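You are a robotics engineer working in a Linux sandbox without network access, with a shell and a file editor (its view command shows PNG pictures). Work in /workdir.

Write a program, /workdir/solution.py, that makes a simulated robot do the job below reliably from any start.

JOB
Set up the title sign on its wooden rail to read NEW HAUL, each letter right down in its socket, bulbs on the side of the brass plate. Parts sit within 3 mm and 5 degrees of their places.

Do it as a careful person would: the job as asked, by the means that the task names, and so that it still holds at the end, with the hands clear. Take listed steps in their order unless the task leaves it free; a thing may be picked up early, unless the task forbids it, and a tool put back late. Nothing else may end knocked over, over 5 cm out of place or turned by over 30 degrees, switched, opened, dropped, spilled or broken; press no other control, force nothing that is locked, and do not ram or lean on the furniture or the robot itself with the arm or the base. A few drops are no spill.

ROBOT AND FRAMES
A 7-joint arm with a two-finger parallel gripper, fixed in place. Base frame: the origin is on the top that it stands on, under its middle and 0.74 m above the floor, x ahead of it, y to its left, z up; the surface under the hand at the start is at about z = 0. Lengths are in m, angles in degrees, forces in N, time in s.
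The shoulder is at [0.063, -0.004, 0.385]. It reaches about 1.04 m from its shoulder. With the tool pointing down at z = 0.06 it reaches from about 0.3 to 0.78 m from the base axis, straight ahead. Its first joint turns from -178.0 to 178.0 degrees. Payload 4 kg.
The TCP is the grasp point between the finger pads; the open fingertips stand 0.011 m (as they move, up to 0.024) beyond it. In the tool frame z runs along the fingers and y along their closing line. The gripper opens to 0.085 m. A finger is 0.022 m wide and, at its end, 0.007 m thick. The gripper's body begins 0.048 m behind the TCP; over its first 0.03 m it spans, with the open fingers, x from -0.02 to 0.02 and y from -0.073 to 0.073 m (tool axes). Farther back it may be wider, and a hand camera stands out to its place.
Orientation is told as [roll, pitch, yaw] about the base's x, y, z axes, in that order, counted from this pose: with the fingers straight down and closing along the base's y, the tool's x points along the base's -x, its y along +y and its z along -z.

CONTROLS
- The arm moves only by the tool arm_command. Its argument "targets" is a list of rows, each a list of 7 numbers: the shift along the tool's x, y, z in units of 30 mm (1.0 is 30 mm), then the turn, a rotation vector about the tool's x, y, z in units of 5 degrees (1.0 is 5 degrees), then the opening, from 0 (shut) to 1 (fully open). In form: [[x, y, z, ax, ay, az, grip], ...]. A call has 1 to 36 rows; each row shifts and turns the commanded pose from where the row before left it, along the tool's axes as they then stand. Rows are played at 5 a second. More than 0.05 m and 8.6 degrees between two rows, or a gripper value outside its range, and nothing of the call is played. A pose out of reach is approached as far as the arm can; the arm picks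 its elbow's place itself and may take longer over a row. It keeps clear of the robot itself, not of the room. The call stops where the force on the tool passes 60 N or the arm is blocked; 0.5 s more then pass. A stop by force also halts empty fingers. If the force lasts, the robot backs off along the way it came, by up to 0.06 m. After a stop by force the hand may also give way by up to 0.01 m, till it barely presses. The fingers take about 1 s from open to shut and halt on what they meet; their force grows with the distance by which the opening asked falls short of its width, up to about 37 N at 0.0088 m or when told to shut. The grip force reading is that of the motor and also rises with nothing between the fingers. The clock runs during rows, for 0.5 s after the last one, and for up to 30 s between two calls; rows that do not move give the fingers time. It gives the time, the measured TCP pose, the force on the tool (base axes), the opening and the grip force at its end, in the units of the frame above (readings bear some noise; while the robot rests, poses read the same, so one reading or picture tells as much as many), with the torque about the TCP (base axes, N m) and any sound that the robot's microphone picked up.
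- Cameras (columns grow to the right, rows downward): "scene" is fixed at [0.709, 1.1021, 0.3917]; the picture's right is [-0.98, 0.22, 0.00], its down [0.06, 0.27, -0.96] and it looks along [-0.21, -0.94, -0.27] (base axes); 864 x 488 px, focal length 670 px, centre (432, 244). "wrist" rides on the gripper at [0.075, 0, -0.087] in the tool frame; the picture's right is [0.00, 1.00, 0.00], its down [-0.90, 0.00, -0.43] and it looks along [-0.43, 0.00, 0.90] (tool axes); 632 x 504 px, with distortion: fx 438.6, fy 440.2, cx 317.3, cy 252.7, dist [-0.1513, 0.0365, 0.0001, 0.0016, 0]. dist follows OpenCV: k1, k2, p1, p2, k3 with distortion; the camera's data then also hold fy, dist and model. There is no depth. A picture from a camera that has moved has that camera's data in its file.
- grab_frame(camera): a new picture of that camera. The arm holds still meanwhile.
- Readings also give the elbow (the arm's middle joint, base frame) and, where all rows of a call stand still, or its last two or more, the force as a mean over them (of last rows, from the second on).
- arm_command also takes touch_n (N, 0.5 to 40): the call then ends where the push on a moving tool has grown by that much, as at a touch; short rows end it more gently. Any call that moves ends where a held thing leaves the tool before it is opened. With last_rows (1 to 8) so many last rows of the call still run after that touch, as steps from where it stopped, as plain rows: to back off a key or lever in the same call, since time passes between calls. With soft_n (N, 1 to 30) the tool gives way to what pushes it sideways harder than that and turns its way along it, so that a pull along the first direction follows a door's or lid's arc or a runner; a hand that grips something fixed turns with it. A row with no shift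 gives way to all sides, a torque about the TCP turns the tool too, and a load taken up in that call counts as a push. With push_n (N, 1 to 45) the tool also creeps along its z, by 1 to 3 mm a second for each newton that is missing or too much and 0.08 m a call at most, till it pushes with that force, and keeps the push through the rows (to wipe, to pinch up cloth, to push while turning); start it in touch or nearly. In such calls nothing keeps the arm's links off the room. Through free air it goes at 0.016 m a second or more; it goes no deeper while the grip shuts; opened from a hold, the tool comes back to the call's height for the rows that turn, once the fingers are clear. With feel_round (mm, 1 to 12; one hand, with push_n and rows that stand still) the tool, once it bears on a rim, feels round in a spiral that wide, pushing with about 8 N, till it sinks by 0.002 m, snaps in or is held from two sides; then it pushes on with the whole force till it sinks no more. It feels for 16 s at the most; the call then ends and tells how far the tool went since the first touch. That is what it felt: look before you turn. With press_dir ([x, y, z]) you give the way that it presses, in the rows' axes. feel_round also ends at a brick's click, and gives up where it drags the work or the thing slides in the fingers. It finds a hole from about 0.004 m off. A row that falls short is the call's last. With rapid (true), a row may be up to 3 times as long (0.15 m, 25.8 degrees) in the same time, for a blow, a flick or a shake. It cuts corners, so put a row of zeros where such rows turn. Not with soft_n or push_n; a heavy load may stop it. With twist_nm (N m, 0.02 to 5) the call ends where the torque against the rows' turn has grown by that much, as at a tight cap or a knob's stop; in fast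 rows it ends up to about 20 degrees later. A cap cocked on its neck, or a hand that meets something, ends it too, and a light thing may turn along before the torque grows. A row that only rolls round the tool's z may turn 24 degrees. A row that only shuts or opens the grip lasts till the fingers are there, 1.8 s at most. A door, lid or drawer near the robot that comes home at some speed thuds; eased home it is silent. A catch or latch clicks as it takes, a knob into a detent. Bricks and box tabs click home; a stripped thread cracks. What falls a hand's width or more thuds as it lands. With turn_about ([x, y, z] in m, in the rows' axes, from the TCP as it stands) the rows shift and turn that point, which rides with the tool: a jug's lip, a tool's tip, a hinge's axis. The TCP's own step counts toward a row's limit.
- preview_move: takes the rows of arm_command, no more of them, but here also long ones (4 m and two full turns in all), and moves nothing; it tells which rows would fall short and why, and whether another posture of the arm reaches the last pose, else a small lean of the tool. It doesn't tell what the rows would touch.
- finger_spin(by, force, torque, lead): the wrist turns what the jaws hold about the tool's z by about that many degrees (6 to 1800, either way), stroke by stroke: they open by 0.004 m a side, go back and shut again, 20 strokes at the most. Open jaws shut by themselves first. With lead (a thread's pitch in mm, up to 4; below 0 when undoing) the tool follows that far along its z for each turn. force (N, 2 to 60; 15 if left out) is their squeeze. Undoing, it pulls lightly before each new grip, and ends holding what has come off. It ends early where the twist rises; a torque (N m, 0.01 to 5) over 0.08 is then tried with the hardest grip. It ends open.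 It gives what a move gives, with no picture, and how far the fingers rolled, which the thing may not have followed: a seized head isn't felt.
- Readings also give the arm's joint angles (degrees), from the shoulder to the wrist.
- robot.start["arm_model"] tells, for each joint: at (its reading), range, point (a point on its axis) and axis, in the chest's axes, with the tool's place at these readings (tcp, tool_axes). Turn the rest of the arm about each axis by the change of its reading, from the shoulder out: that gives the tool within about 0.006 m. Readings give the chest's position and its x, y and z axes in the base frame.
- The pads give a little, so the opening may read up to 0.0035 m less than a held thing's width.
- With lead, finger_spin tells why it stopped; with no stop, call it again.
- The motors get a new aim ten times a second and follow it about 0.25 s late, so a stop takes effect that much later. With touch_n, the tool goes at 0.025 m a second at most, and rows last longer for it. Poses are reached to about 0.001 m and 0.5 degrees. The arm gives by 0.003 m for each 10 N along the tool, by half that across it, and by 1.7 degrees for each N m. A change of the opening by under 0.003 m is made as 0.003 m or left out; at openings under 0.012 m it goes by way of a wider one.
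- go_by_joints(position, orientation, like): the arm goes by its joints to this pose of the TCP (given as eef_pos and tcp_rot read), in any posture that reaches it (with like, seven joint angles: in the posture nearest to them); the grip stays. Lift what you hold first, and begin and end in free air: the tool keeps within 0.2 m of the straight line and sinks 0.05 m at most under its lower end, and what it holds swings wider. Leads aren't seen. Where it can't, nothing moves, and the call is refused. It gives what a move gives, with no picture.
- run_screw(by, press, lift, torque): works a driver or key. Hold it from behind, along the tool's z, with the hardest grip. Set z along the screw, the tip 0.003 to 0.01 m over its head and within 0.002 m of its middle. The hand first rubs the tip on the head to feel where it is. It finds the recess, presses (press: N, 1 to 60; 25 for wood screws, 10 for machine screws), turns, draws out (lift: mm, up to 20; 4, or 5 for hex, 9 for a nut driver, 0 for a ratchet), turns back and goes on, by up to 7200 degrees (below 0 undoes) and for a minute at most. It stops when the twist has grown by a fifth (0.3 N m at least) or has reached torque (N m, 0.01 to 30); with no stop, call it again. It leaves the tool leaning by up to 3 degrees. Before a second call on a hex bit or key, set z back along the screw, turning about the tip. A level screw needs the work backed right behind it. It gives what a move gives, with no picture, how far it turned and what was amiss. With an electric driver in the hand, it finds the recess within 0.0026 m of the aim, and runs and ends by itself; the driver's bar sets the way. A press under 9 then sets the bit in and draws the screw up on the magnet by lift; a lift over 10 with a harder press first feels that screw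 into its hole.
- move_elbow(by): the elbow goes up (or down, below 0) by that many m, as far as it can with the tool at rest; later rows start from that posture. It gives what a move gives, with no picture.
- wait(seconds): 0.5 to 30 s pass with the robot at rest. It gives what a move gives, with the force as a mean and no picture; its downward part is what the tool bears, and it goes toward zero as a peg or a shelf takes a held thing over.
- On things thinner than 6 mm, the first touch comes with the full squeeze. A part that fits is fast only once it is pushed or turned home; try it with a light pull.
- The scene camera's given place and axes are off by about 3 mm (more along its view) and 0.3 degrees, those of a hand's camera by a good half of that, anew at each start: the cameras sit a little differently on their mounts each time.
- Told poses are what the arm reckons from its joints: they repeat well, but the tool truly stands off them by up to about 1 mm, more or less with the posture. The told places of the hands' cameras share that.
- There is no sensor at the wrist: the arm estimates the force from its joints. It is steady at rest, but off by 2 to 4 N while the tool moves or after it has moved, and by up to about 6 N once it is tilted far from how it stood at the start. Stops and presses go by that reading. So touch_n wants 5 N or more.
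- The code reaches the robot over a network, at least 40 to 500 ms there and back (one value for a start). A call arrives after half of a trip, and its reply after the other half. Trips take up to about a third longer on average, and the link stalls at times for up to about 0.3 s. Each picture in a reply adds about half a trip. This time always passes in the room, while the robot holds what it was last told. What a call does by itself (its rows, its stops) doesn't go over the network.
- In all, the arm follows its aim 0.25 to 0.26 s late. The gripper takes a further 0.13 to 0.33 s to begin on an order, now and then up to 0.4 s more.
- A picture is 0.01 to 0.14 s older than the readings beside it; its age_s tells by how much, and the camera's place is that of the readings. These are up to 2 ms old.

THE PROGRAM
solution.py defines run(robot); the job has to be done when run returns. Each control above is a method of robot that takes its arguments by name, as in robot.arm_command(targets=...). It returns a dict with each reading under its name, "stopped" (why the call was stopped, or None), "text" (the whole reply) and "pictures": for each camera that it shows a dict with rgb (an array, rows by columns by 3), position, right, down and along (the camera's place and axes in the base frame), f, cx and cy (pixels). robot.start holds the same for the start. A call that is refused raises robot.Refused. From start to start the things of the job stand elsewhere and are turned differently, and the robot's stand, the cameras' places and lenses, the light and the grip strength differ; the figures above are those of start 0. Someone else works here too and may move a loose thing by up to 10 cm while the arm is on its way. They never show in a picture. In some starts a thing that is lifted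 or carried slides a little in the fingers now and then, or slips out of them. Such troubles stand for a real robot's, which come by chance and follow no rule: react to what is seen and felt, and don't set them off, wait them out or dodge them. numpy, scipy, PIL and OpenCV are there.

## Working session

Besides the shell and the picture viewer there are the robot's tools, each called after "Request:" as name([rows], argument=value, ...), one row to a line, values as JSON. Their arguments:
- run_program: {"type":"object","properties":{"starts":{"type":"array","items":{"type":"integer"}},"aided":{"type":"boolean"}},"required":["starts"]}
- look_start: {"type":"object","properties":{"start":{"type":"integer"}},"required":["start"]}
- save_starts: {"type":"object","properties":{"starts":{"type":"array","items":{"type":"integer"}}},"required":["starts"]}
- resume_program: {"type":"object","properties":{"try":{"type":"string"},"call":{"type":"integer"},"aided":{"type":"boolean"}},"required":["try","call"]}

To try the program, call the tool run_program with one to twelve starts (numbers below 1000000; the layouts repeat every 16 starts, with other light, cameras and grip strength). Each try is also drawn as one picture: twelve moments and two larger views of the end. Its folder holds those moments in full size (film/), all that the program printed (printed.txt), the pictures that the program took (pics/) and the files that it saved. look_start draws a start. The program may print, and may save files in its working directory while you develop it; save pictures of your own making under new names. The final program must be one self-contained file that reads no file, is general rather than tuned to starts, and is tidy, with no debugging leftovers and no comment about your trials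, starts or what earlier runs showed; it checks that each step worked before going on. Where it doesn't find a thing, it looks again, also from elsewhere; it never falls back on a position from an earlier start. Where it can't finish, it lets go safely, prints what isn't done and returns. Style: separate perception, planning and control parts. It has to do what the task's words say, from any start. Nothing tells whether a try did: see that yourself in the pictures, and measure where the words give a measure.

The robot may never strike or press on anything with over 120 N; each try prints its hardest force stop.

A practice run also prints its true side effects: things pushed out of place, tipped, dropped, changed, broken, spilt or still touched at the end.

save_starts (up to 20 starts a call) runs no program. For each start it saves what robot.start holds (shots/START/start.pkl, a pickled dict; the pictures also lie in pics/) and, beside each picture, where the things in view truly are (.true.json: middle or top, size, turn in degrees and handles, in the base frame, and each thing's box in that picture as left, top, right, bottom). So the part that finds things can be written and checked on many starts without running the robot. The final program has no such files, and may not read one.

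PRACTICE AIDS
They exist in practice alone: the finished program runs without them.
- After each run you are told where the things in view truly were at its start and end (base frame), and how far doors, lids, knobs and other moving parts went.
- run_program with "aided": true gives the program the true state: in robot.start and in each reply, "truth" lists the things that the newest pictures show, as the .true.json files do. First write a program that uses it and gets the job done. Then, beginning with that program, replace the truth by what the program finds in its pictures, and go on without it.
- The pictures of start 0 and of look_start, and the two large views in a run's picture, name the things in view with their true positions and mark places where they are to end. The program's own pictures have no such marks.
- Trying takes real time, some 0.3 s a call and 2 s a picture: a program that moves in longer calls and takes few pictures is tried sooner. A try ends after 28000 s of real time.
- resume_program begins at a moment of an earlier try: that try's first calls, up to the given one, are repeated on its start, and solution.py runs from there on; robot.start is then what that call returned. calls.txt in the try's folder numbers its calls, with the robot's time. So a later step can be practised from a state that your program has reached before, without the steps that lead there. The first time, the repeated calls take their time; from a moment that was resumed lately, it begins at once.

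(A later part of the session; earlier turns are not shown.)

```bash
cd /workdir && cat src/d_parts.py
```

```text
# ======================================================================================
# Perception: letters
# ======================================================================================

UPRIGHT = [turn(z=yaw) for yaw in range(0, 360, 6)]
FACES_DOWN = [np.eye(4), turn(x=90), turn(x=-90), turn(y=90), turn(y=-90), turn(x=180)]
FALLEN = [turn(z=yaw) @ face for yaw in range(0, 360, 10) for face in FACES_DOWN]
LEANING = [turn(z=yaw) @ lean @ face for yaw in range(0, 360, 15) for face in FACES_DOWN
           for lean in (turn(x=-28), turn(x=28), turn(y=-28), turn(y=28))]


def resting(letter, point, attitude, z=0.0):
    """The pose with this attitude, its middle over the point and its lowest corner at the height z."""
    pose = shift(*point[:2]) @ attitude @ shift(*-letter.MIDDLE)
    return shift(z=z - carry(pose, letter.corners)[:, 2].min()) @ pose


def is_upright(pose, within=6.0):
    return pose[2, 2] > np.cos(np.radians(within))


def is_down(seat, pose):
    """Whether a measured pose is that of a letter down in its socket: on the rim it would be higher or tilted."""
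    step = offset(seat, pose)
    return np.hypot(*step[:2]) < 9 * MM and abs(step[2]) < 5 * MM and np.linalg.norm(step[3:]) < 4.5


def levelled(pose):
    """A measured pose of a part that stands on the table, set level and down on it."""
    return shift(*pose[:2, 3]) @ turn(z=heading(pose[:3, 0]))


def grounded(letter, pose):
    """A measured pose set down on the table, if the letter stands or lies there."""
    if is_upright(pose, 4) and abs(pose[2, 3]) < 7 * MM:
        return levelled(pose)
    lowest = carry(pose, letter.corners)[:, 2].min()
    return shift(z=-lowest) @ pose if lowest < 4 * MM else pose


class Patch:
    """The part of a view round a point, scored for holding a letter's body or its foot."""
    DENSITY, RADIUS, SPAN = 0.7 / MM, 36, 24

    def __init__(self, view, letter, point, held=False):
        self.view, self.letter = view, letter
        self.zoom = self.DENSITY / view.scale(point)
        self.middle = view.project(point)
        self.half = self.RADIUS + self.SPAN
        body, foot = np.zeros((2, len(KINDS)), np.float32)
        body[[OTHER, DARK, WOOD, TABLE]] = -0.3, -0.5, -0.7, -1.0
        foot[[OTHER, DARK, WOOD, TABLE]] = -0.1, 0.5, -0.1, -0.6
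        body[TABLE + 1:], foot[KINDS.index(letter.colour)] = -0.15, -0.1
        body[KINDS.index(letter.colour)] = 1.0
        steps = (np.arange(4 * self.half + 2) - 2 * self.half - 0.5) / 2 / self.zoom
        kinds = view.read(view.bare_kinds if held else view.kinds, self.middle + np.stack(np.meshgrid(steps, steps), -1))
        side = 2 * self.half + 1
        self.scores = cv2.resize(np.dstack([body[kinds], foot[kinds]]), (side, side), interpolation=cv2.INTER_AREA)
        self.scores /= (self.DENSITY * 40 * MM) ** 2
        self.empty = not (kinds != HIDDEN).any()

    def drawing(self, pose, middle, radius):
        outlines = (self.view.project(carry(pose, self.letter.pieces)) - middle) * self.zoom + radius
        canvas = np.zeros((2 * radius + 1, 2 * radius + 1), np.uint8)
        layers = [(outlines[:1], 2), (outlines[1:], 1)]
        over_foot = carry(inverse(pose), self.view.eye)[2] > self.letter.FOOT_HEIGHT
        for shapes, value in layers if over_foot else layers[::-1]:
            paint(canvas, shapes, value)
        return np.dstack([canvas == 1, canvas == 2]).astype(np.float32)

    def score(self, pose):
        return float((self.drawing(pose, self.middle, self.half) * self.scores).sum())

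    def shifted_scores(self, pose, shifts):
        """The scores of a pose after each of many small shifts."""
        middle = carry(pose, self.letter.MIDDLE)
        table = cv2.matchTemplate(self.scores, self.drawing(pose, self.view.project(middle), self.RADIUS), cv2.TM_CCORR)
        cells = (self.view.project(middle + shifts) - self.middle) * self.zoom + self.SPAN
        return ndimage.map_coordinates(table, cells.T[::-1], order=1)


def colour_spots(letter, views, heights):
    """Points where the views show something of a letter's colour and size, the best agreed on first."""
    spots = []
    for number, view in enumerate(views):
        mask = ndimage.binary_opening(view.kinds == KINDS.index(letter.colour), np.ones((2, 2)))
        mask = cv2.morphologyEx(np.uint8(mask), cv2.MORPH_CLOSE, np.ones((5, 5), np.uint8))
        _, _, stats, centres = cv2.connectedComponentsWithStats(mask)
        for (area, pixel), z in itertools.product(zip(stats[1:, cv2.CC_STAT_AREA], centres[1:]), heights):
            point = view.ground(pixel, z)
            size = area / (view.scale(point) * 40 * MM) ** 2
            if 0.15 < size < 3 and area > 40 and np.hypot(*point[:2]) < 1.1:
                spots.append((number, min(size, 0.8), point))

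    def backing(point):
        return sum(max([size * np.exp(-(np.linalg.norm(point - other) / (25 * MM)) ** 2)
                        for source, size, other in spots if source == number], default=0) for number in range(len(views)))

    points = []
    for point in sorted((point for _, _, point in spots), key=backing, reverse=True):
        if all(np.linalg.norm((point - other)[:2]) > 35 * MM for other in points):
            points.append(point)
    return points


def match_outlines(letter, views, point, attitudes, heights):
    """Poses near a point that explain the views' colours, the best first."""
    patches = [patch for patch in (Patch(view, letter, point) for view in views) if not patch.empty]
    across = np.arange(-24, 25, 2) * MM
    shifts = np.array(list(itertools.product(across, across, heights)))
    ranking = []
    for attitude in attitudes:
        pose = resting(letter, point, attitude)
        scores = sum((patch.shifted_scores(pose, shifts) for patch in patches), np.zeros(len(shifts)))
        ranking.append((scores.max(), shift(*shifts[scores.argmax()]) @ pose))
    return [pose for _, pose in sorted(ranking, key=lambda entry: -entry[0])]


def climb_outline(letter, pose, views, steps, held=False):
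    """Nudges a pose about the letter's middle while that explains the views' colours better."""
    patches = [Patch(view, letter, carry(pose, letter.MIDDLE), held) for view in views]
    centre = shift(*letter.MIDDLE)
    best = sum(patch.score(pose) for patch in patches)
    for size in (2, 2, 2, 1, 1, 1, 0.5, 0.5):
        for step in np.diag(steps * size)[steps > 0]:
            for way in (1, -1):
                trial = nudge(pose @ centre, way * step) @ inverse(centre)
                score = sum(patch.score(trial) for patch in patches)
                if score > best:
                    best, pose = score, trial
    return pose


def agreement(letter, showings, screens, held):
    """How well outline and colour overlap in (view, pose) pairs, from 0 to 1, and how much of it they show.

    A lone view may have the whole letter in glare, so there pale pixels count as its colour.
    """
    common = either = shown = 0.0
    for view, pose in showings:
        kinds = view.bare_kinds if held else view.kinds
        pieces, middle = carry(pose, letter.pieces[1:]), carry(pose, letter.MIDDLE)
        scale, coloured = view.scale(middle), kinds == KINDS.index(letter.colour)
        slack = max(1, round(scale * MM))
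        body, wide = view.cover(pieces), view.cover(pieces, slack)
        core = cv2.erode(np.uint8(body), np.ones((2 * slack + 1,) * 2, np.uint8)).astype(bool) & (kinds != HIDDEN)
        nearer = [carry(other_pose, other.pieces) for other, other_pose in screens if other is not RAIL
                  and np.linalg.norm(carry(other_pose, other.MIDDLE) - view.eye) < np.linalg.norm(middle - view.eye)]
        if carry(inverse(pose), view.eye)[2] < letter.FOOT_HEIGHT:
            nearer.append(carry(pose, letter.pieces[:1]))
        if nearer:
            core &= ~view.cover(np.concatenate(nearer), slack)
        bulbs = view.project(carry(pose, letter.bulbs[in_sight(view, letter, pose, letter.bulbs)]))
        for bulb in bulbs:
            core = cv2.circle(np.uint8(core), np.int32(bulb + 0.5), round(scale * letter.BULB_RADIUS) + 1, 0, -1).astype(bool)
        blobs = cv2.connectedComponents(np.uint8(coloured))[1]
        spilt = np.isin(blobs, np.unique(blobs[core & coloured])) & ~wide
        unit_area = (scale * 40 * MM) ** 2
        pale = np.isin(kinds, (OTHER, KINDS.index("pink"))) & (len(showings) == 1)
        weights = np.select([coloured | (kinds == TABLE), pale, kinds == OTHER], [1.0, 0.3, 0.6], 0.3)
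        common += weights[core & (coloured | pale)].sum() / unit_area
        either += (weights[core].sum() + spilt.sum()) / unit_area
        shown += core.sum() / unit_area
    return common / max(either, 1e-6), shown


def bulb_evidence(letter, showings, screens):
    """Above 0 where bulbs show as (view, pose) pairs have them, below 0 where they should and don't."""
    evidence = 0.0
    for view, pose in showings:
        facing = -unit(carry(inverse(pose), view.eye) - letter.MIDDLE)[1]
        if facing < 0.15:
            continue
        scale = view.scale(carry(pose, letter.MIDDLE))
        pale = cv2.GaussianBlur(view.image.min(2), (0, 0), max(0.6, 0.7 * scale * MM)) / view.level
        pixels = view.project(carry(pose, letter.bulbs))
        inner = cv2.erode(np.uint8(view.cover(carry(pose, letter.pieces))), np.ones((5, 5), np.uint8)).astype(bool)
        usable = in_sight(view, letter, pose, letter.bulbs, screens) & view.read(inner & ~view.hidden, pixels, False)
        angles = np.radians(range(0, 360, 45))
        round_about = view.read(pale, pixels[:, None] + np.c_[np.cos(angles), np.sin(angles)] * (scale * 3.6 * MM + 1))
        contrast = view.read(pale, pixels) - np.percentile(round_about, 40, axis=1)
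        evidence += min(1.0, facing / 0.35) * ((contrast[usable] - 0.08) / 0.05).clip(-1, 1).sum()
    return evidence


@dataclass
class Sighting:
    """A letter's pose and how well pictures bear it out; lead is that over the pose with front and back changed."""
    pose: np.ndarray
    overlap: float
    shown: float
    support: float
    bulbs: float
    lead: float = 0.0

    @property
    def merit(self):
        return self.overlap + 0.5 * self.support + 0.05 * np.tanh(self.bulbs / 6)

    @property
    def good(self):
        """Edges that fit very well make up for a colour that is lost in glare."""
        return self.shown > 0.25 and self.support > 0.55 and self.overlap > np.interp(self.support, (0.72, 0.9), (0.75, 0.25))


def confirm_letter(letter, pose, views, spread, screens=(), held=False):
    """Fits a pose that is about right. Gives a sighting."""
    pose, support, showings = fit_edges(letter, pose, views, spread, screens, held)
    return Sighting(pose, *agreement(letter, showings, screens, held), support, bulb_evidence(letter, showings, screens))


def settle_front(letter, sighting, views, spread, screens):
    """Of a sighting and the same with front and back changed, the one that bulbs and outline favour."""
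    other = confirm_letter(letter, sighting.pose @ turn(z=180), views, spread, screens)
    lead = sighting.bulbs - other.bulbs + 40 * (sighting.overlap - other.overlap)
    return replace(sighting if lead >= 0 else other, lead=abs(lead))


def best_sighting(letter, trials, views, spread, screens):
    """The best sighting from trial poses, or None. Of nearly equal ones the earliest counts."""
    sightings = [confirm_letter(letter, pose, views, spread, screens) for pose in trials]
    if not sightings:
        return None
    merits = np.array([sighting.merit * min(1.0, sighting.shown / 0.4) for sighting in sightings])
    best = sightings[np.argmax(merits > merits.max() - 0.02)]
    best = settle_front(letter, best, views, spread, screens)
    return best if best.good and best.bulbs > -3 else None


def find_standing(letter, views, screens=()):
    """Searches the views for a letter that stands on the table. Gives a sighting, or None."""
    trials = [match_outlines(letter, views, point, UPRIGHT, [0.0])[0] for point in colour_spots(letter, views, [0.045])[:5]]
    return best_sighting(letter, trials, views, STANDING, screens)


def find_at_socket(letter, seat, views, screens):
    """Looks for a letter in its socket or caught on the rim. Gives a sighting, or None."""
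    return best_sighting(letter, [seat @ shift(z=z * MM) for z in (0, 4, 8, 12)], views, ANYHOW * 0.4, screens)


def find_fallen(letter, views, screens=()):
    """Searches the views for a letter that lies, leans or stands on something. Gives a sighting, or None."""
    trials = [climb_outline(letter, pose, views, spread_of(1.5, 1.5, 1.5, 4, 4, 4))
              for point in colour_spots(letter, views, [0.015, 0.03, 0.045, 0.06, 0.075])[:2] for attitudes in (FALLEN, LEANING)
              for pose in match_outlines(letter, views, point, attitudes, np.arange(0, 31, 6) * MM)[:4]]
    return best_sighting(letter, trials, views, ANYHOW, screens)


def find_anyhow(letter, seat, views, screens):
    """The best sighting of a letter in any position, or None. The plainer explanation wins a near tie."""
    sightings = (find_at_socket(letter, seat, views, screens), find_standing(letter, views, screens),
                 find_fallen(letter, views, screens))
    merits = [sighting.merit + bonus if sighting else 0 for sighting, bonus in zip(sightings, (0.04, 0.03, 0))]
    return sightings[np.argmax(merits)]


DRIFTS = nudges(np.linspace(-9, 9, 19), np.linspace(-9, 9, 19), 0, 0, 0, np.linspace(-9, 9, 7))
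SLIDES = nudges(np.arange(-10, 10.1, 0.7), 0, np.arange(-8, 20.1, 1.5), 0, np.arange(-16, 16.1, 1.6), 0)


def track_letter(letter, pose, view, screens):
    """Fits anew a letter that should be within some mm of a pose. Gives a sighting."""
    spread = STANDING if is_upright(pose, 3) else ANYHOW * 0.3
    spot = shift(*carry(pose, letter.MIDDLE))
    trials = rank_by_edges(letter, pose, [view], spot @ DRIFTS @ inverse(spot) @ pose, screens)
    return max((confirm_letter(letter, trial, [view], spread, screens) for trial in [pose, *trials[:3]]),
               key=lambda sighting: sighting.merit)


def match_swings(letter, view, in_hand):
    """Poses that explain a view's colours after a large slide or swing in the plane of the pads."""
    middle, axis = carry(in_hand, letter.MIDDLE), np.round(np.abs(in_hand[1, :3]))
    shifts = np.outer(np.arange(-30, 31, 2) * MM, view.tool[:3, 0])
    for depth in np.array([-12, 0, 12, 24, 36]) * MM:
        centre = view.tool @ shift(*middle + (0, 0, depth))
        patch = Patch(view, letter, centre[:3, 3], held=True)
        poses = [centre @ turn(y=swing) @ shift(*-middle) @ in_hand for swing in range(-90, 91, 9)]
        scores = np.array([patch.shifted_scores(pose, shifts) for pose in poses])
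        for row in np.argsort(-scores.max(1))[:3]:
            pose = shift(*shifts[scores[row].argmax()]) @ poses[row]
            yield climb_outline(letter, pose, [view], np.r_[MM, MM, MM, 2 * axis], held=True)


def find_held(letter, view, expected, firmly, screens):
    """Finds the letter between the jaws, where it may have slid or swung. Gives a sighting.

    firmly says that the expected pose has been measured in the hand before.
    """
    def best_of(poses):
        return max((confirm_letter(letter, pose, [view], HELD, screens, True) for pose in poses), key=lambda each: each.merit)

    in_hand = inverse(view.tool) @ expected
    unmoved = confirm_letter(letter, expected, [view], HELD * (0.06 if firmly else 0.3), screens, True)
    centred = view.tool @ shift(y=(inverse(view.tool) @ unmoved.pose - in_hand)[1, 3])
    slid = best_of(rank_by_edges(letter, expected, [view], centred @ SLIDES @ in_hand, screens, True)[:5])
    if max(slid.support, unmoved.support) < 0.7:
        slid = best_of([slid.pose, *match_swings(letter, view, in_hand)])
    return slid if slid.merit > unmoved.merit + 0.03 else unmoved


# ======================================================================================
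# Perception: the rail and everything else on the table
# ======================================================================================

def find_rail(views, near, screens=(), facing=None):
    """Searches for the rail round a point. Gives its pose, or None.

    Its front is told by the brass plate and the middle socket, or else kept as in the pose facing.
    """
    grid = Grid(near, 1.5, 5 * MM)
    inner, outer = np.zeros((2, len(KINDS)), np.float32)
    inner[[WOOD, OTHER, TABLE]], outer[[WOOD, DARK, TABLE]] = (1, -0.1, -1), (-0.8, -0.4, 0.3)
    seen = [view.from_above(view.kinds, grid, 22 * MM) for view in views]
    layers = sum(np.dstack([inner[kinds], outer[kinds]]) for kinds in seen)
    layers /= np.maximum(sum(kinds != HIDDEN for kinds in seen), 1)[..., None]
    half, best = 50, (-np.inf, None)
    cells = np.stack(np.meshgrid(*[np.arange(-half, half + 1) * grid.cell] * 2), -1)
    for yaw in range(0, 180, 2):
        beyond = (np.abs(cells @ turn(z=yaw)[:2, :2]) - (RAIL.LENGTH / 2, RAIL.WIDTH / 2)).max(2)
        shape = np.dstack([beyond < 0, (beyond > 6 * MM) & (beyond < 30 * MM)]).astype(np.float32)
        _, score, _, (column, row) = cv2.minMaxLoc(cv2.matchTemplate(layers.astype(np.float32), shape, cv2.TM_CCORR))
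        best = max(best, (score, shift(*grid.point(row + half, column + half)) @ turn(z=yaw)), key=lambda entry: entry[0])
    fits = [refit_rail(pose, views, screens, 14) for pose in (best[1], best[1] @ turn(z=180))]
    if facing is None:
        lead = np.subtract(*[brass_evidence(pose, views, screens) for pose, _ in fits])
    else:
        lead = best[1][:3, 0] @ facing[:3, 0]
    pose, support = fits[int(lead < 0)]
    return pose if support > 0.4 and abs(lead) > 0.1 else None


def refit_rail(pose, views, screens, span):
    """Fits the rail's pose where it is at most span mm off. Gives the pose and its support."""
    shifts = np.linspace(-span, span, 21)
    trials = rank_by_edges(RAIL, pose, views, pose @ nudges(shifts, shifts, 0, 0, 0, shifts[::4] / 8), screens)
    fits = [fit_edges(RAIL, trial, views, spread_of(5, 5, 1.5, 0.2, 0.15, 2), screens, reaches=(4, 3, 2, 2))[:2]
            for trial in (pose, *trials[:2])]
    return max(fits, key=lambda fit: fit[1] - 0.1 * apart(pose, fit[0])[0] / (span * MM))


def brass_evidence(pose, views, screens):
    """How much more golden than the wood the places of the plate and of the middle contact are."""
    plate = np.array([(x, -RAIL.WIDTH / 2, 16 * MM) for x in np.linspace(-35, 35, 9) * MM])
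    contact = RAIL.contacts[3] + np.outer(np.linspace(-7, 7, 9) * MM, (1, 0, 0))
    evidence = 0.0
    for view in views:
        gold = (view.image[..., 1] - view.image[..., 2]) / view.level
        for points in (plate, contact):
            pixels = view.project(carry(pose, points))
            usable = in_sight(view, RAIL, pose, points, screens) & ~view.read(view.hidden, pixels, True)
            evidence += (view.read(gold, pixels)[usable] - 0.05).sum() / len(points)
    return evidence


def large_patches(mask, area):
    _, patches, stats, _ = cv2.connectedComponentsWithStats(mask)
    return mask & (stats[patches, cv2.CC_STAT_AREA] > area)


class Clutter:
    """How high unknown things may stand: whatever no picture has shown bare table through."""
    LAYER, LAYERS, SLOPE, FAR = 10 * MM, 44, 2.0, 40 * MM

    def __init__(self, centre):
        self.grid = Grid(centre, 1.4, 5 * MM)
        self.levels = np.full((self.grid.count,) * 2, self.LAYERS, np.uint8)
        self.paper = np.zeros_like(self.levels)
        self._room = None

    def carve(self, view):
        light = np.log(cv2.GaussianBlur(view.image.sum(2), (0, 0), 1.2) + 30)
        table = (view.kinds == TABLE) & (np.hypot(*np.gradient(light)) < 0.045) & (view.image.max(2) > 0.57 * view.level)
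        table = large_patches(cv2.erode(np.uint8(table), np.ones((3, 3), np.uint8)), (0.07 * view.focal / view.eye[2]) ** 2)
        for level in range(self.LAYERS):
            bare = view.from_above(table, self.grid, level * self.LAYER) > 0
            self.levels[bare & (self.levels > level)] = level
        paper = np.uint8((view.kinds == OTHER) & (view.image.min(2) > 0.5 * view.level))
        self.paper |= view.from_above(large_patches(paper, 6000), self.grid, 0.0)
        self._room = None

    def footprint(self, part, pose, margin):
        corners = carry(pose, np.concatenate([solid.corners for solid in part.hull]))
        free = paint(np.ones_like(self.levels), [self.grid.index(corners)], 0)
        return cv2.distanceTransform(free, cv2.DIST_L2, 5) * self.grid.cell <= margin

    def explain(self, part, pose):
        """Takes a known part out of the clutter."""
        self.levels[self.footprint(part, pose, 11 * MM)] = 0
        self._room = None

    def block(self, point, radius):
        """Takes the table round a point to be occupied to a letter's height."""
        disc = paint(np.zeros_like(self.levels), [self.grid.index(point + circle(radius))], round(Letter.HEIGHT / self.LAYER))
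        self.levels, self._room = np.maximum(self.levels, disc), None

    def heights(self):
        """Leaflets are taken to lean back from their foot, and other large things from a hand's height."""
        taken = np.uint8(ndimage.binary_opening(self.levels > 0, np.ones((2, 2))))
        large = cv2.morphologyEx(taken, cv2.MORPH_OPEN, cv2.getStructuringElement(cv2.MORPH_ELLIPSE, (15, 15)))
        depth = cv2.distanceTransform(taken, cv2.DIST_L2, 5) * self.grid.cell
        upright = np.where(cv2.dilate(self.paper & large, np.ones((9, 9), np.uint8)), 0.0, 0.1)
        limit = np.where(cv2.dilate(large, np.ones((7, 7), np.uint8)), upright + self.SLOPE * depth, 0.16)
        return np.minimum(self.levels * self.LAYER, limit) * taken

    def room(self, points):
        """Each point's distance from the clutter, up to FAR; below 0 inside it."""
        if self._room is None:
            heights, layers = self.heights(), []
            for level in range(self.LAYERS):
                free = np.uint8(heights <= level * self.LAYER + MM)
                beside = cv2.distanceTransform(free, cv2.DIST_L2, 5) - cv2.distanceTransform(1 - free, cv2.DIST_L2, 5)
                layers.append((beside * self.grid.cell).clip(-self.FAR, self.FAR))
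            self._room = np.array(layers)
            for below in range(1, 5):
                over = np.hypot(np.array(layers[:-below]).clip(0, None), (below - 0.5) * self.LAYER)
                self._room[below:] = np.minimum(self._room[below:], over)
        column, row = np.moveaxis(self.grid.index(points), -1, 0)
        return ndimage.map_coordinates(self._room, [points[..., 2] / self.LAYER, row, column], order=1, mode="nearest")

    def strangers(self, view, parts, point, radius):
        """Whether a view shows a thing near a point that neither the clutter nor the parts account for."""
        slack = round(4 * MM * view.scale(point))
        known = np.uint8(view.cover(np.array([carry(pose, solid.corners) for part, pose in parts for solid in part.hull])))
        for level in range(15):
            known |= cv2.warpPerspective(np.uint8(self.levels > level), view.mapping(self.grid, level * self.LAYER), view.size)
        known = cv2.dilate(known, np.ones((2 * slack + 1,) * 2, np.uint8))
        strange = np.uint8(~np.isin(view.kinds, (TABLE, DARK, HIDDEN)) & (known == 0))
        rows, columns = np.nonzero(ndimage.binary_opening(view.from_above(strange, self.grid, 0.03), np.ones((3, 3))))
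        return np.sum(np.linalg.norm(self.grid.point(rows, columns) - point[:2], axis=1) < radius) > 12


@dataclass
class Bench:
    """What the pictures have told: the clutter, and the poses of the rail and the letters."""
    clutter: Clutter
    poses: dict = field(default_factory=dict)

    def parts(self, without=None):
        return [(part, pose) for part, pose in self.poses.items() if part is not without]

    def note(self, part, pose):
        self.poses[part] = pose
        self.clutter.explain(part, pose)

    def note_rail(self, pose):
        """The letters that sit in the rail go with it."""
        riders = [letter for letter in WORD if self.is_seated(letter)]
        self.note(RAIL, levelled(pose))
        for letter in riders:
            self.note(letter, self.seat(letter))

    def seat(self, letter):
        return self.poses[RAIL] @ letter.seat

    def is_seated(self, letter):
        return RAIL in self.poses and letter in self.poses and np.allclose(self.poses[letter], self.seat(letter))

    def gaps(self, points, without=None):
        """The distance of each point from each part; the first axis counts the parts."""
        return np.array([np.min([solid.distance(carry(inverse(pose), points)) for solid in part.hull], axis=0)
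                         for part, pose in self.parts(without)]).reshape(-1, *points.shape[:-1])

    def room(self, points, without=None):
        """The distance of each point from the nearest part or clutter."""
        return np.minimum(self.clutter.room(points), self.gaps(points, without).min(0, initial=np.inf))

    def tops(self):
        """The height of the parts and the clutter at each cell of the clutter's grid."""
        return np.max([self.clutter.heights()] + [self.clutter.footprint(part, pose, 0) * carry(pose, part.hull[-1].corners)[:, 2].max()
                                                  for part, pose in self.parts()], axis=0)
```

```bash
cd /workdir && cat src/a_geometry.py src/b_models.py src/c_perception.py
```

```text
"""Sets up the title sign: NEW HAUL on the wooden rail, bulbs towards the brass plate.

Parts of this file: geometry and part models, perception, planning, control, the job.
Poses are 4 x 4 matrices in the base frame, lengths are in m and angles in degrees.
"""
import itertools
from contextlib import suppress
from dataclasses import dataclass, field, replace
from functools import lru_cache

import cv2
import numpy as np
from scipy import ndimage
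from scipy.spatial import cKDTree
from scipy.spatial.transform import Rotation

MM = 0.001


# ======================================================================================
# Geometry
# ======================================================================================

def shift(x=0.0, y=0.0, z=0.0):
    pose = np.eye(4)
    pose[:3, 3] = x, y, z
    return pose


def turn(x=0.0, y=0.0, z=0.0):
    """The pose of a turn by the rotation vector (x, y, z)."""
    pose = np.eye(4)
    pose[:3, :3] = cv2.Rodrigues(np.radians(np.array([x, y, z], float)))[0]
    return pose


def inverse(pose):
    result = np.eye(4)
    result[:3, :3] = pose[:3, :3].T
    result[:3, 3] = -pose[:3, :3].T @ pose[:3, 3]
    return result


def carry(pose, points):
    return np.asarray(points) @ pose[:3, :3].T + pose[:3, 3]


def nudge(pose, step):
    """The pose shifted by step[:3] and turned by step[3:], along its own axes."""
    return pose @ shift(*step[:3]) @ turn(*step[3:])


def offset(pose, other):
    """The step that nudges pose onto other."""
    relative = inverse(pose) @ other
    return np.r_[relative[:3, 3], Rotation.from_matrix(relative[:3, :3]).as_rotvec(degrees=True)]


def apart(pose, other):
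    """Distance and angle between two poses."""
    step = offset(pose, other)
    return np.linalg.norm(step[:3]), np.linalg.norm(step[3:])


def heading(vector):
    return np.degrees(np.arctan2(vector[1], vector[0]))


def wrap(angle):
    return (angle + 180.0) % 360.0 - 180.0


def unit(vectors):
    return vectors / np.maximum(np.linalg.norm(vectors, axis=-1, keepdims=True), 1e-12)


class Solid:
    """A convex prism: a polygon in the x-z plane, drawn out from y0 to y1."""

    def __init__(self, polygon, y0, y1):
        polygon = np.asarray(polygon, float)
        self.corners = np.array([(x, y, z) for y in (y0, y1) for x, z in polygon])
        normals, levels = [(0, -1, 0), (0, 1, 0)], [-y0, y1]
        for a, b in zip(polygon, np.roll(polygon, -1, 0)):
            if np.linalg.norm(b - a) > 1e-7:
                normal = unit(np.array([b[1] - a[1], a[0] - b[0]]))
                normal *= np.sign(normal @ (a - polygon.mean(0)))
                normals.append((normal[0], 0, normal[1]))
                levels.append(normal @ a)
        self.normals, self.levels = np.array(normals, float), np.array(levels)

    def crossed(self, eye, points, margin=0.0):
        """How far each sight line from eye to a point runs inside the solid, grown by a margin."""
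        lines = points - eye
        rate = lines @ self.normals.T
        rate[np.abs(rate) < 1e-12] = 1e-12
        at = (self.levels + margin - self.normals @ eye) / rate
        enter = np.where(rate < 0, at, 0.0).max(1).clip(0, None)
        leave = np.where(rate > 0, at, 1.0).min(1).clip(None, 1)
        return (leave - enter).clip(0, None) * np.linalg.norm(lines, axis=1)

    def distance(self, points):
        """A lower bound of each point's distance from the solid, below 0 inside."""
        return (points @ self.normals.T - self.levels).max(-1)


def box(x0, x1, y0, y1, z0, z1):
    return Solid([(x0, z0), (x1, z0), (x1, z1), (x0, z1)], y0, y1)


def ring(points):
    return list(zip(points, points[1:] + points[:1]))


def circle(radius, step=30):
    return np.array([carry(turn(z=angle), (radius, 0, 0)) for angle in range(0, 360, step)])


def rectangle(x0, x1, y0, y1, z):
    return ring([(x0, y0, z), (x1, y0, z), (x1, y1, z), (x0, y1, z)])


def prism_edges(polygon, y0, y1):
    return (ring([(x, y0, z) for x, z in polygon]) + ring([(x, y1, z) for x, z in polygon])
            + [((x, y0, z), (x, y1, z)) for x, z in polygon])


def trapezoids(loops):
    """Cuts an outline with holes into level trapezoids."""
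    sides = [(a, b) for loop in loops for a, b in ring(loop) if a[1] != b[1]]
    levels = sorted({z for loop in loops for _, z in loop})
    for low, high in zip(levels, levels[1:]):
        cuts = sorted(([a[0] + (b[0] - a[0]) * (z - a[1]) / (b[1] - a[1]) for z in (low, high)]
                       for a, b in sides if min(a[1], b[1]) <= low and max(a[1], b[1]) >= high), key=sum)
        for left, right in zip(cuts[::2], cuts[1::2]):
            yield [(left[0], low), (right[0], low), (right[1], high), (left[1], high)]


# ======================================================================================
# Part models. A part's x runs the way one reads, its y to the back, its z up.
# ======================================================================================

def mirrored(half):
    return half + [(-x, z) for x, z in reversed(half) if x]


def paired(half):
    return half + [(-x, z) for x, z in half if x]


class Letter:
    """A coloured letter with bulbs on its front, on a black foot. Figures come in mm."""
    HEIGHT, THICKNESS = 72 * MM, 18 * MM
    FOOT_LENGTH, FOOT_WIDTH, FOOT_HEIGHT = 48 * MM, 24 * MM, 16 * MM
    BULB_RADIUS = 2.8 * MM
    MIDDLE = np.array([0, 0, 36 * MM])

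    def __init__(self, name, colour, socket, outline, bulbs, grips):
        self.name, self.colour, self.socket = name, colour, socket * MM
        loops = [[(x * MM, z * MM) for x, z in loop] for loop in outline]
        half = self.THICKNESS / 2
        x, y = self.FOOT_LENGTH / 2, self.FOOT_WIDTH / 2
        foot = [(-x, 2 * MM), (x, 2 * MM), (x, self.FOOT_HEIGHT), (-x, self.FOOT_HEIGHT)]
        self.foot = Solid(foot, -y, y)
        self.strokes = [Solid(piece, -half, half) for piece in trapezoids(loops)]
        self.solids = [self.foot] + self.strokes
        self.pieces = np.array([solid.corners for solid in self.solids])
        self.hull = [box(-x, x, -y, y, 0, self.FOOT_HEIGHT), box(-x, x, -y, half, 0, self.HEIGHT)]
        self.edges = np.array(sum((prism_edges(loop, -half, half) for loop in loops), prism_edges(foot, -y, y)))
        self.bulbs = np.array([(x * MM, -half - 1.8 * MM, z * MM) for x, z in bulbs])
        self.grips = [(x * MM, z * MM) for x, z in grips]
        self.corners = np.unique(np.r_[self.edges.reshape(-1, 3), self.hull[0].corners], axis=0)
        self.surface = np.array(list(itertools.product(np.linspace(-x, x, 5), (-y, y), np.linspace(0, self.HEIGHT, 5))))
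        self.seat = shift(self.socket, 0, Rail.HEIGHT - Rail.SOCKET_DEPTH)


class Rail:
    LENGTH, WIDTH, HEIGHT = 430 * MM, 70 * MM, 30 * MM
    SOCKET_LENGTH, SOCKET_WIDTH, SOCKET_DEPTH = 49.2 * MM, 25.2 * MM, 12 * MM
    MIDDLE = np.array([0, 0, 15 * MM])
    name = "rail"

    def __init__(self, sockets):
        x, y, top, floor = self.LENGTH / 2, self.WIDTH / 2, self.HEIGHT, self.HEIGHT - self.SOCKET_DEPTH
        dx, dy = self.SOCKET_LENGTH / 2, self.SOCKET_WIDTH / 2
        edges = prism_edges([(-x, 3 * MM), (x, 3 * MM), (x, top), (-x, top)], -y, y)
        for at in sockets:
            edges += rectangle(at - dx, at + dx, -dy, dy, top) + rectangle(at - dx, at + dx, -dy, dy, floor)
            edges += rectangle(at - 12 * MM, at + 12 * MM, -4 * MM, 4 * MM, floor + 0.3 * MM)
        self.edges = np.array(edges)
        walls = np.array([-x] + [at + side for at in sockets for side in (-dx, dx)] + [x]).reshape(-1, 2)
        self.solids = [box(-x, x, -y, y, 3 * MM, floor), box(-x, x, -y, -dy, floor, top),
                       box(-x, x, dy, y, floor, top)] + [box(a, b, -dy, dy, floor, top) for a, b in walls]
        self.hull = [box(-x, x, -y, y, 0, top)]
        self.contacts = np.array([(at, 0, floor) for at in sockets])


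class Hand:
    """The gripper's shape at an opening, in the tool frame."""
    FULL_OPENING = 85 * MM
    CAMERA, CAMERA_SLANT = np.array([75, 0, -87]) * MM, 25.5

    def __init__(self, opening):
        h = opening / MM / 2
        tip = np.sqrt(57.1 ** 2 - (h - 5.5) ** 2) - 33.1
        finger = [(11, [(h, tip), (h + 7, tip), (h + 7, tip - 38), (h, tip - 38)]),
                  (8, [(h + 7, tip - 3), (h + 14, tip - 6), (h + 18, tip - 38), (h + 7, tip - 38)]),
                  (20, [(h + 1, tip - 39), (h + 18, tip - 36), (40, -90), (6, -90)]),
                  (14, [(h + 14, tip - 39), (h + 34, tip - 40), (72, -82), (40, -90)])]
        links = [(depth, [(side * y, z) for y, z in corners]) for depth, corners in finger for side in (-1, 1)]
        self.tip = tip * MM
        self.pieces = np.array([[(x, y, z) for x in (-depth, depth) for y, z in corners] for depth, corners in links]) * MM
        self.hull = [box(*np.c_[pad.min(0), pad.max(0)].ravel()) for pad in self.pieces[:2]]
        points = [(x, *point) for depth, corners in links for x in (-depth, 0, depth) for a, b in ring(corners)
                  for point in np.linspace(a, b, 2 + int(np.hypot(*np.subtract(a, b)) / 11))[1:]]
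        for z, radius in ((-80, 25), (-103, 39), (-137, 49), (-180, 49), (-230, 49), (-300, 52)):
            points += [(radius * np.cos(a), radius * np.sin(a), z) for a in np.radians(range(0, 360, 24))]
        points += itertools.product((58, 78, 98), (-16, 0, 16), (-80, -100, -120))
        points += itertools.product((-58, -35), (-16, 0, 16), (-83, -121))
        points += itertools.product((-20, 0, 20), (-12, 0, 12), (-62,))
        self.surface = np.array(points) * MM


COLUMN = [(16.5, z) for z in (21.5, 36.3, 51, 65.7)]
LEFT_COLUMN = [(-x, z) for x, z in COLUMN]
WORD = [
    Letter("N", "red", -177,
           [[(-22, 16), (-11, 16), (-11, 53), (11, 16), (22, 16), (22, 72), (11, 72), (11, 36), (-11, 72), (-22, 72)]],
           paired(COLUMN) + [(-5, 51.3), (5, 35.5)], [(0, 55), (-8, 57), (9, 57)]),
    Letter("E", "orange", -123,
           [[(-22, 16), (21, 16), (21, 27), (-11, 27), (-11, 38.5), (15, 38.5), (15, 49.5), (-11, 49.5),
             (-11, 61.3), (21, 61.3), (21, 72), (-22, 72)]],
           LEFT_COLUMN + [(-1, 66), (14, 66), (3, 44), (-1, 21.5), (14, 21.5)], [(0, 57), (-9, 57), (7, 57)]),
    Letter("W", "yellow", -69, [mirrored([(0, 40.8), (6, 16), (16, 16), (23, 72), (13, 72), (9, 39.5), (4.5, 58)])],
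           paired([(17, 66), (14.6, 45), (11, 23), (0, 51)]), [(0, 55), (-9, 57), (9, 57)]),
    Letter("H", "green", 15, [mirrored([(11, 38.5), (11, 16), (22, 16), (22, 72), (11, 72), (11, 49.5)])],
           paired(COLUMN + [(0, 44)]), [(-6, 55), (6, 55), (-11, 57), (11, 57)]),
    Letter("A", "teal", 69, [mirrored([(7.8, 28.3), (11.2, 16), (22, 16), (7, 72)]), mirrored([(5.2, 38.2), (0, 58.4)])],
           paired([(0, 65.5), (6, 53.5), (10, 38), (0, 32.5), (15, 21.5)]), [(0, 55), (-6, 55), (6, 55)]),
    Letter("U", "blue", 123, [mirrored([(13, 16), (22, 25), (22, 72), (11, 72), (11, 27)])],
           paired([(16.5, 65.5), (16.5, 49.5), (16.5, 33.5), (7, 21)]), [(-12, 55), (12, 55)]),
    Letter("L", "purple", 177, [[(-22, 16), (20, 16), (20, 27), (-11, 27), (-11, 72), (-22, 72)]],
           LEFT_COLUMN + [(-1, 21.5), (14, 21.5)], [(-12, 55), (-16, 57)]),
]
RAIL = Rail([letter.socket for letter in WORD])



# ======================================================================================
# Perception: pictures
# ======================================================================================

# Colours are told by their tint, log(red / green) and log(blue / green), counted from the table's.
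TABLE_TINT = np.array([0.14, -0.28])
TINTS = {
    "wood": [(-0.06, 0.2), (0.14, 0.18), (0.35, 0), (0.6, -0.3), (0.3, -0.5), (0.13, -0.2), (0.04, 0)],
    "table": [(-0.1, 0.13), (-0.03, 0.13), (0.05, 0.02), (0.1, -0.08), (0.08, -0.17), (-0.02, -0.17)],
    "red": [(0.38, 0.05), (0.62, 0.14), (0.62, 0.28), (3, 0.3), (3, -0.8), (0.9, -0.35), (0.45, -0.08)],
    "orange": [(0.24, -0.03), (0.33, 0), (0.75, -0.5), (1.2, -3), (0.45, -3), (0.31, -0.5)],
    "yellow": [(-0.04, -0.25), (0.08, -0.25), (0.18, -0.4), (0.35, -3), (-0.1, -3)],
    "green": [(-0.28, 0), (-0.15, -0.15), (-1.5, -3), (-3, -1.1)],
    "teal": [(-0.35, 0.05), (-0.35, 0.27), (-3, 0.55), (-3, -0.45)],
    "blue": [(-0.1, 0.47), (-0.3, 0.37), (-3, 1.2), (-1.5, 2.5), (-0.15, 0.9)],
    "purple": [(-0.02, 0.45), (0.16, 0.3), (0.4, 0.58), (1.2, 1.6), (1.2, 3), (0.2, 1.6)],
    "pink": [(0.2, 0.2), (0.38, 0.09), (0.6, 0.16), (0.6, 0.3), (0.9, 0.5), (0.8, 0.7), (0.25, 0.4)],
}
KINDS = ["hidden", "other", "dark"] + list(TINTS)
HIDDEN, OTHER, DARK, WOOD, TABLE = range(5)
TINT_CHART = np.full((601, 601), OTHER, np.uint8)
for kind, outline in TINTS.items():
    cv2.fillPoly(TINT_CHART, [np.int32(np.array(outline) * 100 + 300.5)], KINDS.index(kind))


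class View:
    """A picture without distortion, with its camera's pose and the kind of thing at each pixel."""

    def __init__(self, picture, tool=None, opening=None):
        height, width = picture["rgb"].shape[:2]
        border = 40 if "dist" in picture else 0
        self.size = width + 2 * border, height + 2 * border
        self.focal, self.centre = picture["f"], np.array(self.size) / 2
        lens = np.array([[self.focal, 0, picture["cx"] - 0.5],
                         [0, picture.get("fy", self.focal), picture["cy"] - 0.5], [0, 0, 1]])
        self.pinhole = np.array([[self.focal, 0, self.centre[0]], [0, self.focal, self.centre[1]], [0, 0, 1]])
        u, v = cv2.initUndistortRectifyMap(lens, np.array(picture.get("dist", [0.0] * 5)), None, self.pinhole,
                                           self.size, cv2.CV_32FC1)
        self.image = cv2.remap(picture["rgb"].astype(np.float32), u, v, cv2.INTER_CUBIC,
                               borderMode=cv2.BORDER_REPLICATE).clip(0, 255)
        self.pose = shift(*picture["position"])
        axes = np.array([picture["right"], picture["down"], picture["along"]]).T
        self.pose[:3, :3] = Rotation.from_matrix(axes).as_matrix()
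        self.eye, self.tool = self.pose[:3, 3], tool
        self.outside = (u < 2) | (u > width - 3) | (v < 2) | (v > height - 3)
        self.hand = None if tool is None else Hand(opening)
        self.hidden = self.outside if tool is None else self.outside | self.cover(carry(tool, self.hand.pieces), 3)
        self.bare_kinds, self.level = self._classify()
        self.kinds = np.where(self.hidden, HIDDEN, self.bare_kinds).astype(np.uint8)

    def _classify(self):
        smooth = cv2.GaussianBlur(self.image, (0, 0), 0.9) + 3
        tint, value = np.log(smooth[..., [0, 2]] / smooth[..., [1]]), smooth.max(2)
        table_tint, level = TABLE_TINT, 140.0
        for reach in (0.14, 0.08):
            alike = (np.abs(tint - table_tint).max(2) < reach) & (value > 70) & ~self.hidden
            if alike.mean() > 0.05:
                table_tint, level = np.median(tint[alike], 0), np.median(value[alike])
        tint, value = tint - table_tint, value / level
        cell = np.int32(tint.clip(-2.9, 2.9) * 100 + 300.5)
        kinds = TINT_CHART[cell[..., 1], cell[..., 0]]
        reddish = (kinds == KINDS.index("red")) | (kinds == KINDS.index("orange"))
        kinds[reddish & (value < 0.6) & (np.linalg.norm(tint, axis=2) < 0.7)] = WOOD
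        kinds[(kinds == WOOD) & (value > 0.9)] = OTHER
        kinds[value < np.choose(kinds.clip(WOOD - 1, TABLE + 1) - WOOD + 1, (0.4, 0.18, 0.3, 0.13))] = DARK
        kinds[self.outside] = HIDDEN
        return kinds, level

    def texture(self):
        """The products xx, xy and yy of the picture's slopes, with the dark parts brought up."""
        smooth = cv2.GaussianBlur(np.sqrt(self.image * np.float32(self.level)), (0, 0), 1.5)
        y, x = np.gradient(smooth, axis=(0, 1))
        return np.dstack([(x * x).sum(2), (x * y).sum(2), (y * y).sum(2)])

    def project(self, points):
        local = carry(inverse(self.pose), points)
        return self.centre + self.focal * local[..., :2] / np.maximum(local[..., 2:], 5 * MM)

    def scale(self, point):
        """Pixels per m at a point."""
        return self.focal / max((point - self.eye) @ self.pose[:3, 2], 5 * MM)

    def ground(self, pixel, z):
        """Where a pixel's sight line comes down to the height z."""
        ray = self.pose[:3, :3] @ np.r_[(pixel - self.centre) / self.focal, 1]
        return self.eye + ray * (z - self.eye[2]) / min(ray[2], -1e-3)

    def cover(self, pieces, grow=0):
        """The pixels that convex pieces, given by their corners, cover."""
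        mask = paint(np.zeros(self.size[::-1], np.uint8), self.project(pieces))
        return cv2.dilate(mask, np.ones((2 * grow + 1, 2 * grow + 1), np.uint8)).astype(bool)

    def read(self, layer, pixels, beyond=0):
        """A layer's values at the given pixels."""
        column, row = np.moveaxis(np.rint(pixels).astype(int), -1, 0)
        inside = (column >= 0) & (column < self.size[0]) & (row >= 0) & (row < self.size[1])
        return np.where(inside, layer[row.clip(0, self.size[1] - 1), column.clip(0, self.size[0] - 1)], beyond)

    def hide(self, pieces):
        self.hidden = self.hidden | self.cover(pieces, 4)
        self.kinds[self.hidden] = HIDDEN

    def mapping(self, grid, z):
        """The homography from the cells of a grid at the height z to pixels."""
        plane = np.array([[grid.cell, 0, grid.corner[0]], [0, grid.cell, grid.corner[1]], [0, 0, z], [0, 0, 1]])
        return self.pinhole @ (inverse(self.pose) @ plane)[:3]

    def from_above(self, layer, grid, z):
        """A layer as it lies on a grid at the height z."""
        mapping = self.mapping(grid, z)
        result = cv2.warpPerspective(layer, mapping, (grid.count, grid.count), flags=cv2.INTER_NEAREST | cv2.WARP_INVERSE_MAP)
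        steps = np.arange(grid.count)
        return result * (mapping[2, 0] * steps + mapping[2, 1] * steps[:, None] + mapping[2, 2] > 0.02)


class Grid:
    """Square cells over the table; rows run along y and columns along x."""

    def __init__(self, centre, side, cell):
        self.cell, self.count = cell, int(side / cell)
        self.corner = np.asarray(centre[:2]) - side / 2

    def index(self, points):
        return (np.asarray(points)[..., :2] - self.corner) / self.cell

    def point(self, row, column):
        return self.corner + self.cell * np.stack([column, row], -1)

    def read(self, layer, points):
        """A layer's values under the given points."""
        column, row = np.moveaxis(np.rint(self.index(points)).astype(int).clip(0, self.count - 1), -1, 0)
        return layer[row, column]


def paint(canvas, outlines, value=1):
    """Fills the convex hull of each set of pixels."""
    for outline in np.int32(np.clip(outlines, -9999, 9999) * 16):
        cv2.fillConvexPoly(canvas, cv2.convexHull(outline), value, cv2.LINE_8, 4)
    return canvas


# ======================================================================================
# Perception: fitting a part's edges to pictures
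# ======================================================================================

class Trace:
    """Points on the edges of a part that a view shows, and the picture's contrast across each."""
    STEP = 0.5

    def __init__(self, view, part, pose, reach, screens, held):
        ends = view.project(carry(pose, part.edges))
        lengths = np.linalg.norm(ends[:, 1] - ends[:, 0], axis=1)
        counts = np.where(lengths < 7, 0, ((lengths - 4) // 4).clip(1, 60)).astype(int)
        edge = np.repeat(np.arange(len(counts)), counts)
        place = (np.arange(len(edge)) - np.repeat(counts.cumsum() - counts, counts) + 0.5) / counts[edge]
        place = (3 + place * (lengths[edge] - 6)) / lengths[edge]
        points = part.edges[edge, 0] + (part.edges[edge, 1] - part.edges[edge, 0]) * place[:, None]
        along = unit(ends[:, 1] - ends[:, 0])[edge]
        across = np.c_[-along[:, 1], along[:, 0]]
        pixels = view.project(carry(pose, points))
        keep = in_sight(view, part, pose, points, [*screens, (view.hand, view.tool)] if held else screens)
        for side in (-3, 3):
            keep &= ~view.read(view.outside if held else view.hidden, pixels + side * across, True)
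        keep[keep] = self._alone(pixels[keep], along[keep], across[keep])
        self.view, self.reach = view, reach
        self.points, self.pixels, self.across = points[keep], pixels[keep], across[keep]
        self.offsets = np.arange(-reach - 2, reach + 2.01, self.STEP)
        self.contrast = self._profile(along[keep])

    @staticmethod
    def _alone(pixels, along, across):
        """Which points have no parallel edge so near that the two blur into one."""
        i, j = cKDTree(pixels).query_pairs(5, output_type="ndarray").T
        gap = np.abs(((pixels[i] - pixels[j]) * across[i]).sum(1))
        crowded = (gap > 0.05) & (gap < 3.5) & (np.abs((along[i] * along[j]).sum(1)) > 0.9)
        return ~np.isin(np.arange(len(pixels)), np.r_[i[crowded], j[crowded]])

    def _profile(self, along):
        if not len(along):
            return np.zeros((0, len(self.offsets)))
        spots = (self.pixels[:, None, None] + self.across[:, None, None] * self.offsets[:, None, None]
                 + along[:, None, None] * np.arange(-2, 3)[:, None]).astype(np.float32).reshape(len(along), -1, 2)
        values = cv2.remap(self.view.image, spots, None, cv2.INTER_LINEAR, borderMode=cv2.BORDER_REPLICATE)
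        values = values.reshape(len(along), -1, 5, 3).mean(2)
        return np.linalg.norm(ndimage.gaussian_filter1d(values, 1.4, axis=1, order=1), axis=2) / self.STEP

    def matches(self):
        """How far across each point the picture's edge lies, and how plain it is, from 0 to 1."""
        left, middle, right = self.contrast[:, :-2], self.contrast[:, 1:-1], self.contrast[:, 2:]
        offsets = self.offsets[1:-1]
        merit = middle * ((middle > left) & (middle >= right) & (middle > 2) & (np.abs(offsets) <= self.reach))
        best = np.arange(len(merit)), (merit * np.exp(-0.85 * (offsets / self.reach) ** 2)).argmax(1)
        bend = np.minimum(left[best] - 2 * middle[best] + right[best], -1e-6)
        fine = (0.5 * (left[best] - right[best]) / bend).clip(-1, 1)
        return offsets[best[1]] + self.STEP * fine, (merit[best] / 6).clip(0, 1)

    def rates(self, pivot, relative):
        """By how many pixels each point moves across for a unit of each kind of nudge of the pivot."""
        moved = [self.view.project(carry(nudge(pivot, step) @ relative, self.points)) for step in np.eye(6) * 1e-4]
        return ((np.array(moved) - self.pixels) * self.across).sum(2).T / 1e-4


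def in_sight(view, part, pose, points, screens=()):
    """Which points of a part neither it nor the screens, (part, pose) pairs, hide."""
    eye = carry(inverse(pose), view.eye)
    seen = sum(solid.crossed(eye, points) for solid in part.solids) < 0.2 * MM
    for screen, screen_pose in screens:
        into = inverse(screen_pose)
        for solid in screen.hull:
            seen &= solid.crossed(carry(into, view.eye), carry(into @ pose, points), 1.5 * MM) == 0
    return seen


def nudges(*ranges):
    """The poses of all nudges from six lists of values, in mm and degrees."""
    steps = np.stack(np.meshgrid(*ranges, indexing="ij"), -1)
    poses = np.zeros(steps.shape[:-1] + (4, 4))
    poses[..., :3, :3] = Rotation.from_rotvec(steps[..., 3:].reshape(-1, 3), degrees=True).as_matrix().reshape(poses.shape[:-2] + (3, 3))
    poses[..., :3, 3], poses[..., 3, 3] = steps[..., :3] * MM, 1
    return poses.squeeze()


def rank_by_edges(part, pose, views, trials, screens=(), held=False):
    """From a lattice of trial poses near a pose, those that lay the edges on the most contrast, the best first."""
    flat = trials.reshape(-1, 4, 4).astype(np.float32)
    merit = np.zeros(len(flat))
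    for view in views:
        trace = Trace(view, part, pose, 2, screens, held)
        if len(trace.points):
            points = np.float32(np.c_[trace.points, np.ones(len(trace.points))])
            spots = np.float32(view.pinhole @ inverse(view.pose)[:3]) @ flat @ points.T
            pixels = np.moveaxis(spots[:, :2] / np.maximum(spots[:, 2:], 5 * MM), 1, 2)
            xx, xy, yy = np.moveaxis(cv2.remap(view.texture(), pixels, None, cv2.INTER_LINEAR), 2, 0)
            x, y = np.float32(trace.across.T)
            merit += np.tanh(np.sqrt((xx * x * x + 2 * xy * x * y + yy * y * y).clip(0, None)) / 2.5).sum(1)
    merit = merit.reshape(trials.shape[:-2])
    peaks = merit == ndimage.maximum_filter(merit, 3)
    return trials[peaks][np.argsort(-merit[peaks])]


def fit_edges(part, pose, views, spread, screens=(), held=False, reaches=(5, 4, 3, 2, 2)):
    """Fits a pose to the pictures; spread tells how large each kind of nudge may be.

    The nudges are along the part's axes, or the tool's for a part that is held. Since the camera's
    told place is a little off, each of several views may also have the part a little aside.
    Gives the pose, the share of the edge points in sight that lie on a picture's edge,
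    and each view paired with the pose as it has it.
    """
    pivot = views[0].tool if held else pose
    first, relative, asides = pivot, inverse(pivot) @ pose, np.zeros((len(views), 2))
    stiffness = np.diag(1 / np.square(np.r_[spread, np.full(asides.size, 1.5 * MM if len(views) > 1 else 1e-6)]))
    support = 0.0
    for reach in reaches:
        matches, rates = [], []
        for number, view in enumerate(views):
            seen_at = shift(*view.pose[:3, :2] @ asides[number]) @ pivot
            trace = Trace(view, part, seen_at @ relative, reach, screens, held)
            if len(trace.points):
                sideways = np.kron(np.eye(len(views))[number], trace.across * view.scale(pose[:3, 3]))
                matches.append(trace.matches())
                rates.append(np.c_[trace.rates(seen_at, relative), sideways])
        if not matches:
            break
        (gaps, plain), rates = np.concatenate(matches, axis=1), np.concatenate(rates)
        step, back = np.zeros(len(stiffness)), np.r_[offset(pivot, first), -asides.ravel()]
        for width in (reach / 2, reach / 3, reach / 4):
            weights = plain / (1 + ((gaps - rates @ step) / width) ** 2) / width ** 2 / 4
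            step = np.linalg.solve(rates.T @ (rates * weights[:, None]) + stiffness,
                                   rates.T @ (weights * gaps) + stiffness @ back)
        pivot, asides = nudge(pivot, step[:6]), asides + step[6:].reshape(-1, 2)
        support = np.sum((np.abs(gaps - rates @ step) < 1) & (plain > 0)) / max(len(gaps), 30)
    pose = pivot @ relative
    return pose, support, [(view, shift(*view.pose[:3, :2] @ aside) @ pose) for view, aside in zip(views, asides)]


def spread_of(x, y, z, roll, pitch, yaw):
    return np.array([x * MM, y * MM, z * MM, roll, pitch, yaw])


STANDING = spread_of(10, 10, 1.5, 0.3, 0.3, 15)
ANYHOW = spread_of(8, 8, 8, 10, 10, 10)
HELD = spread_of(5, 2, 5, 0.6, 6, 0.6)
```

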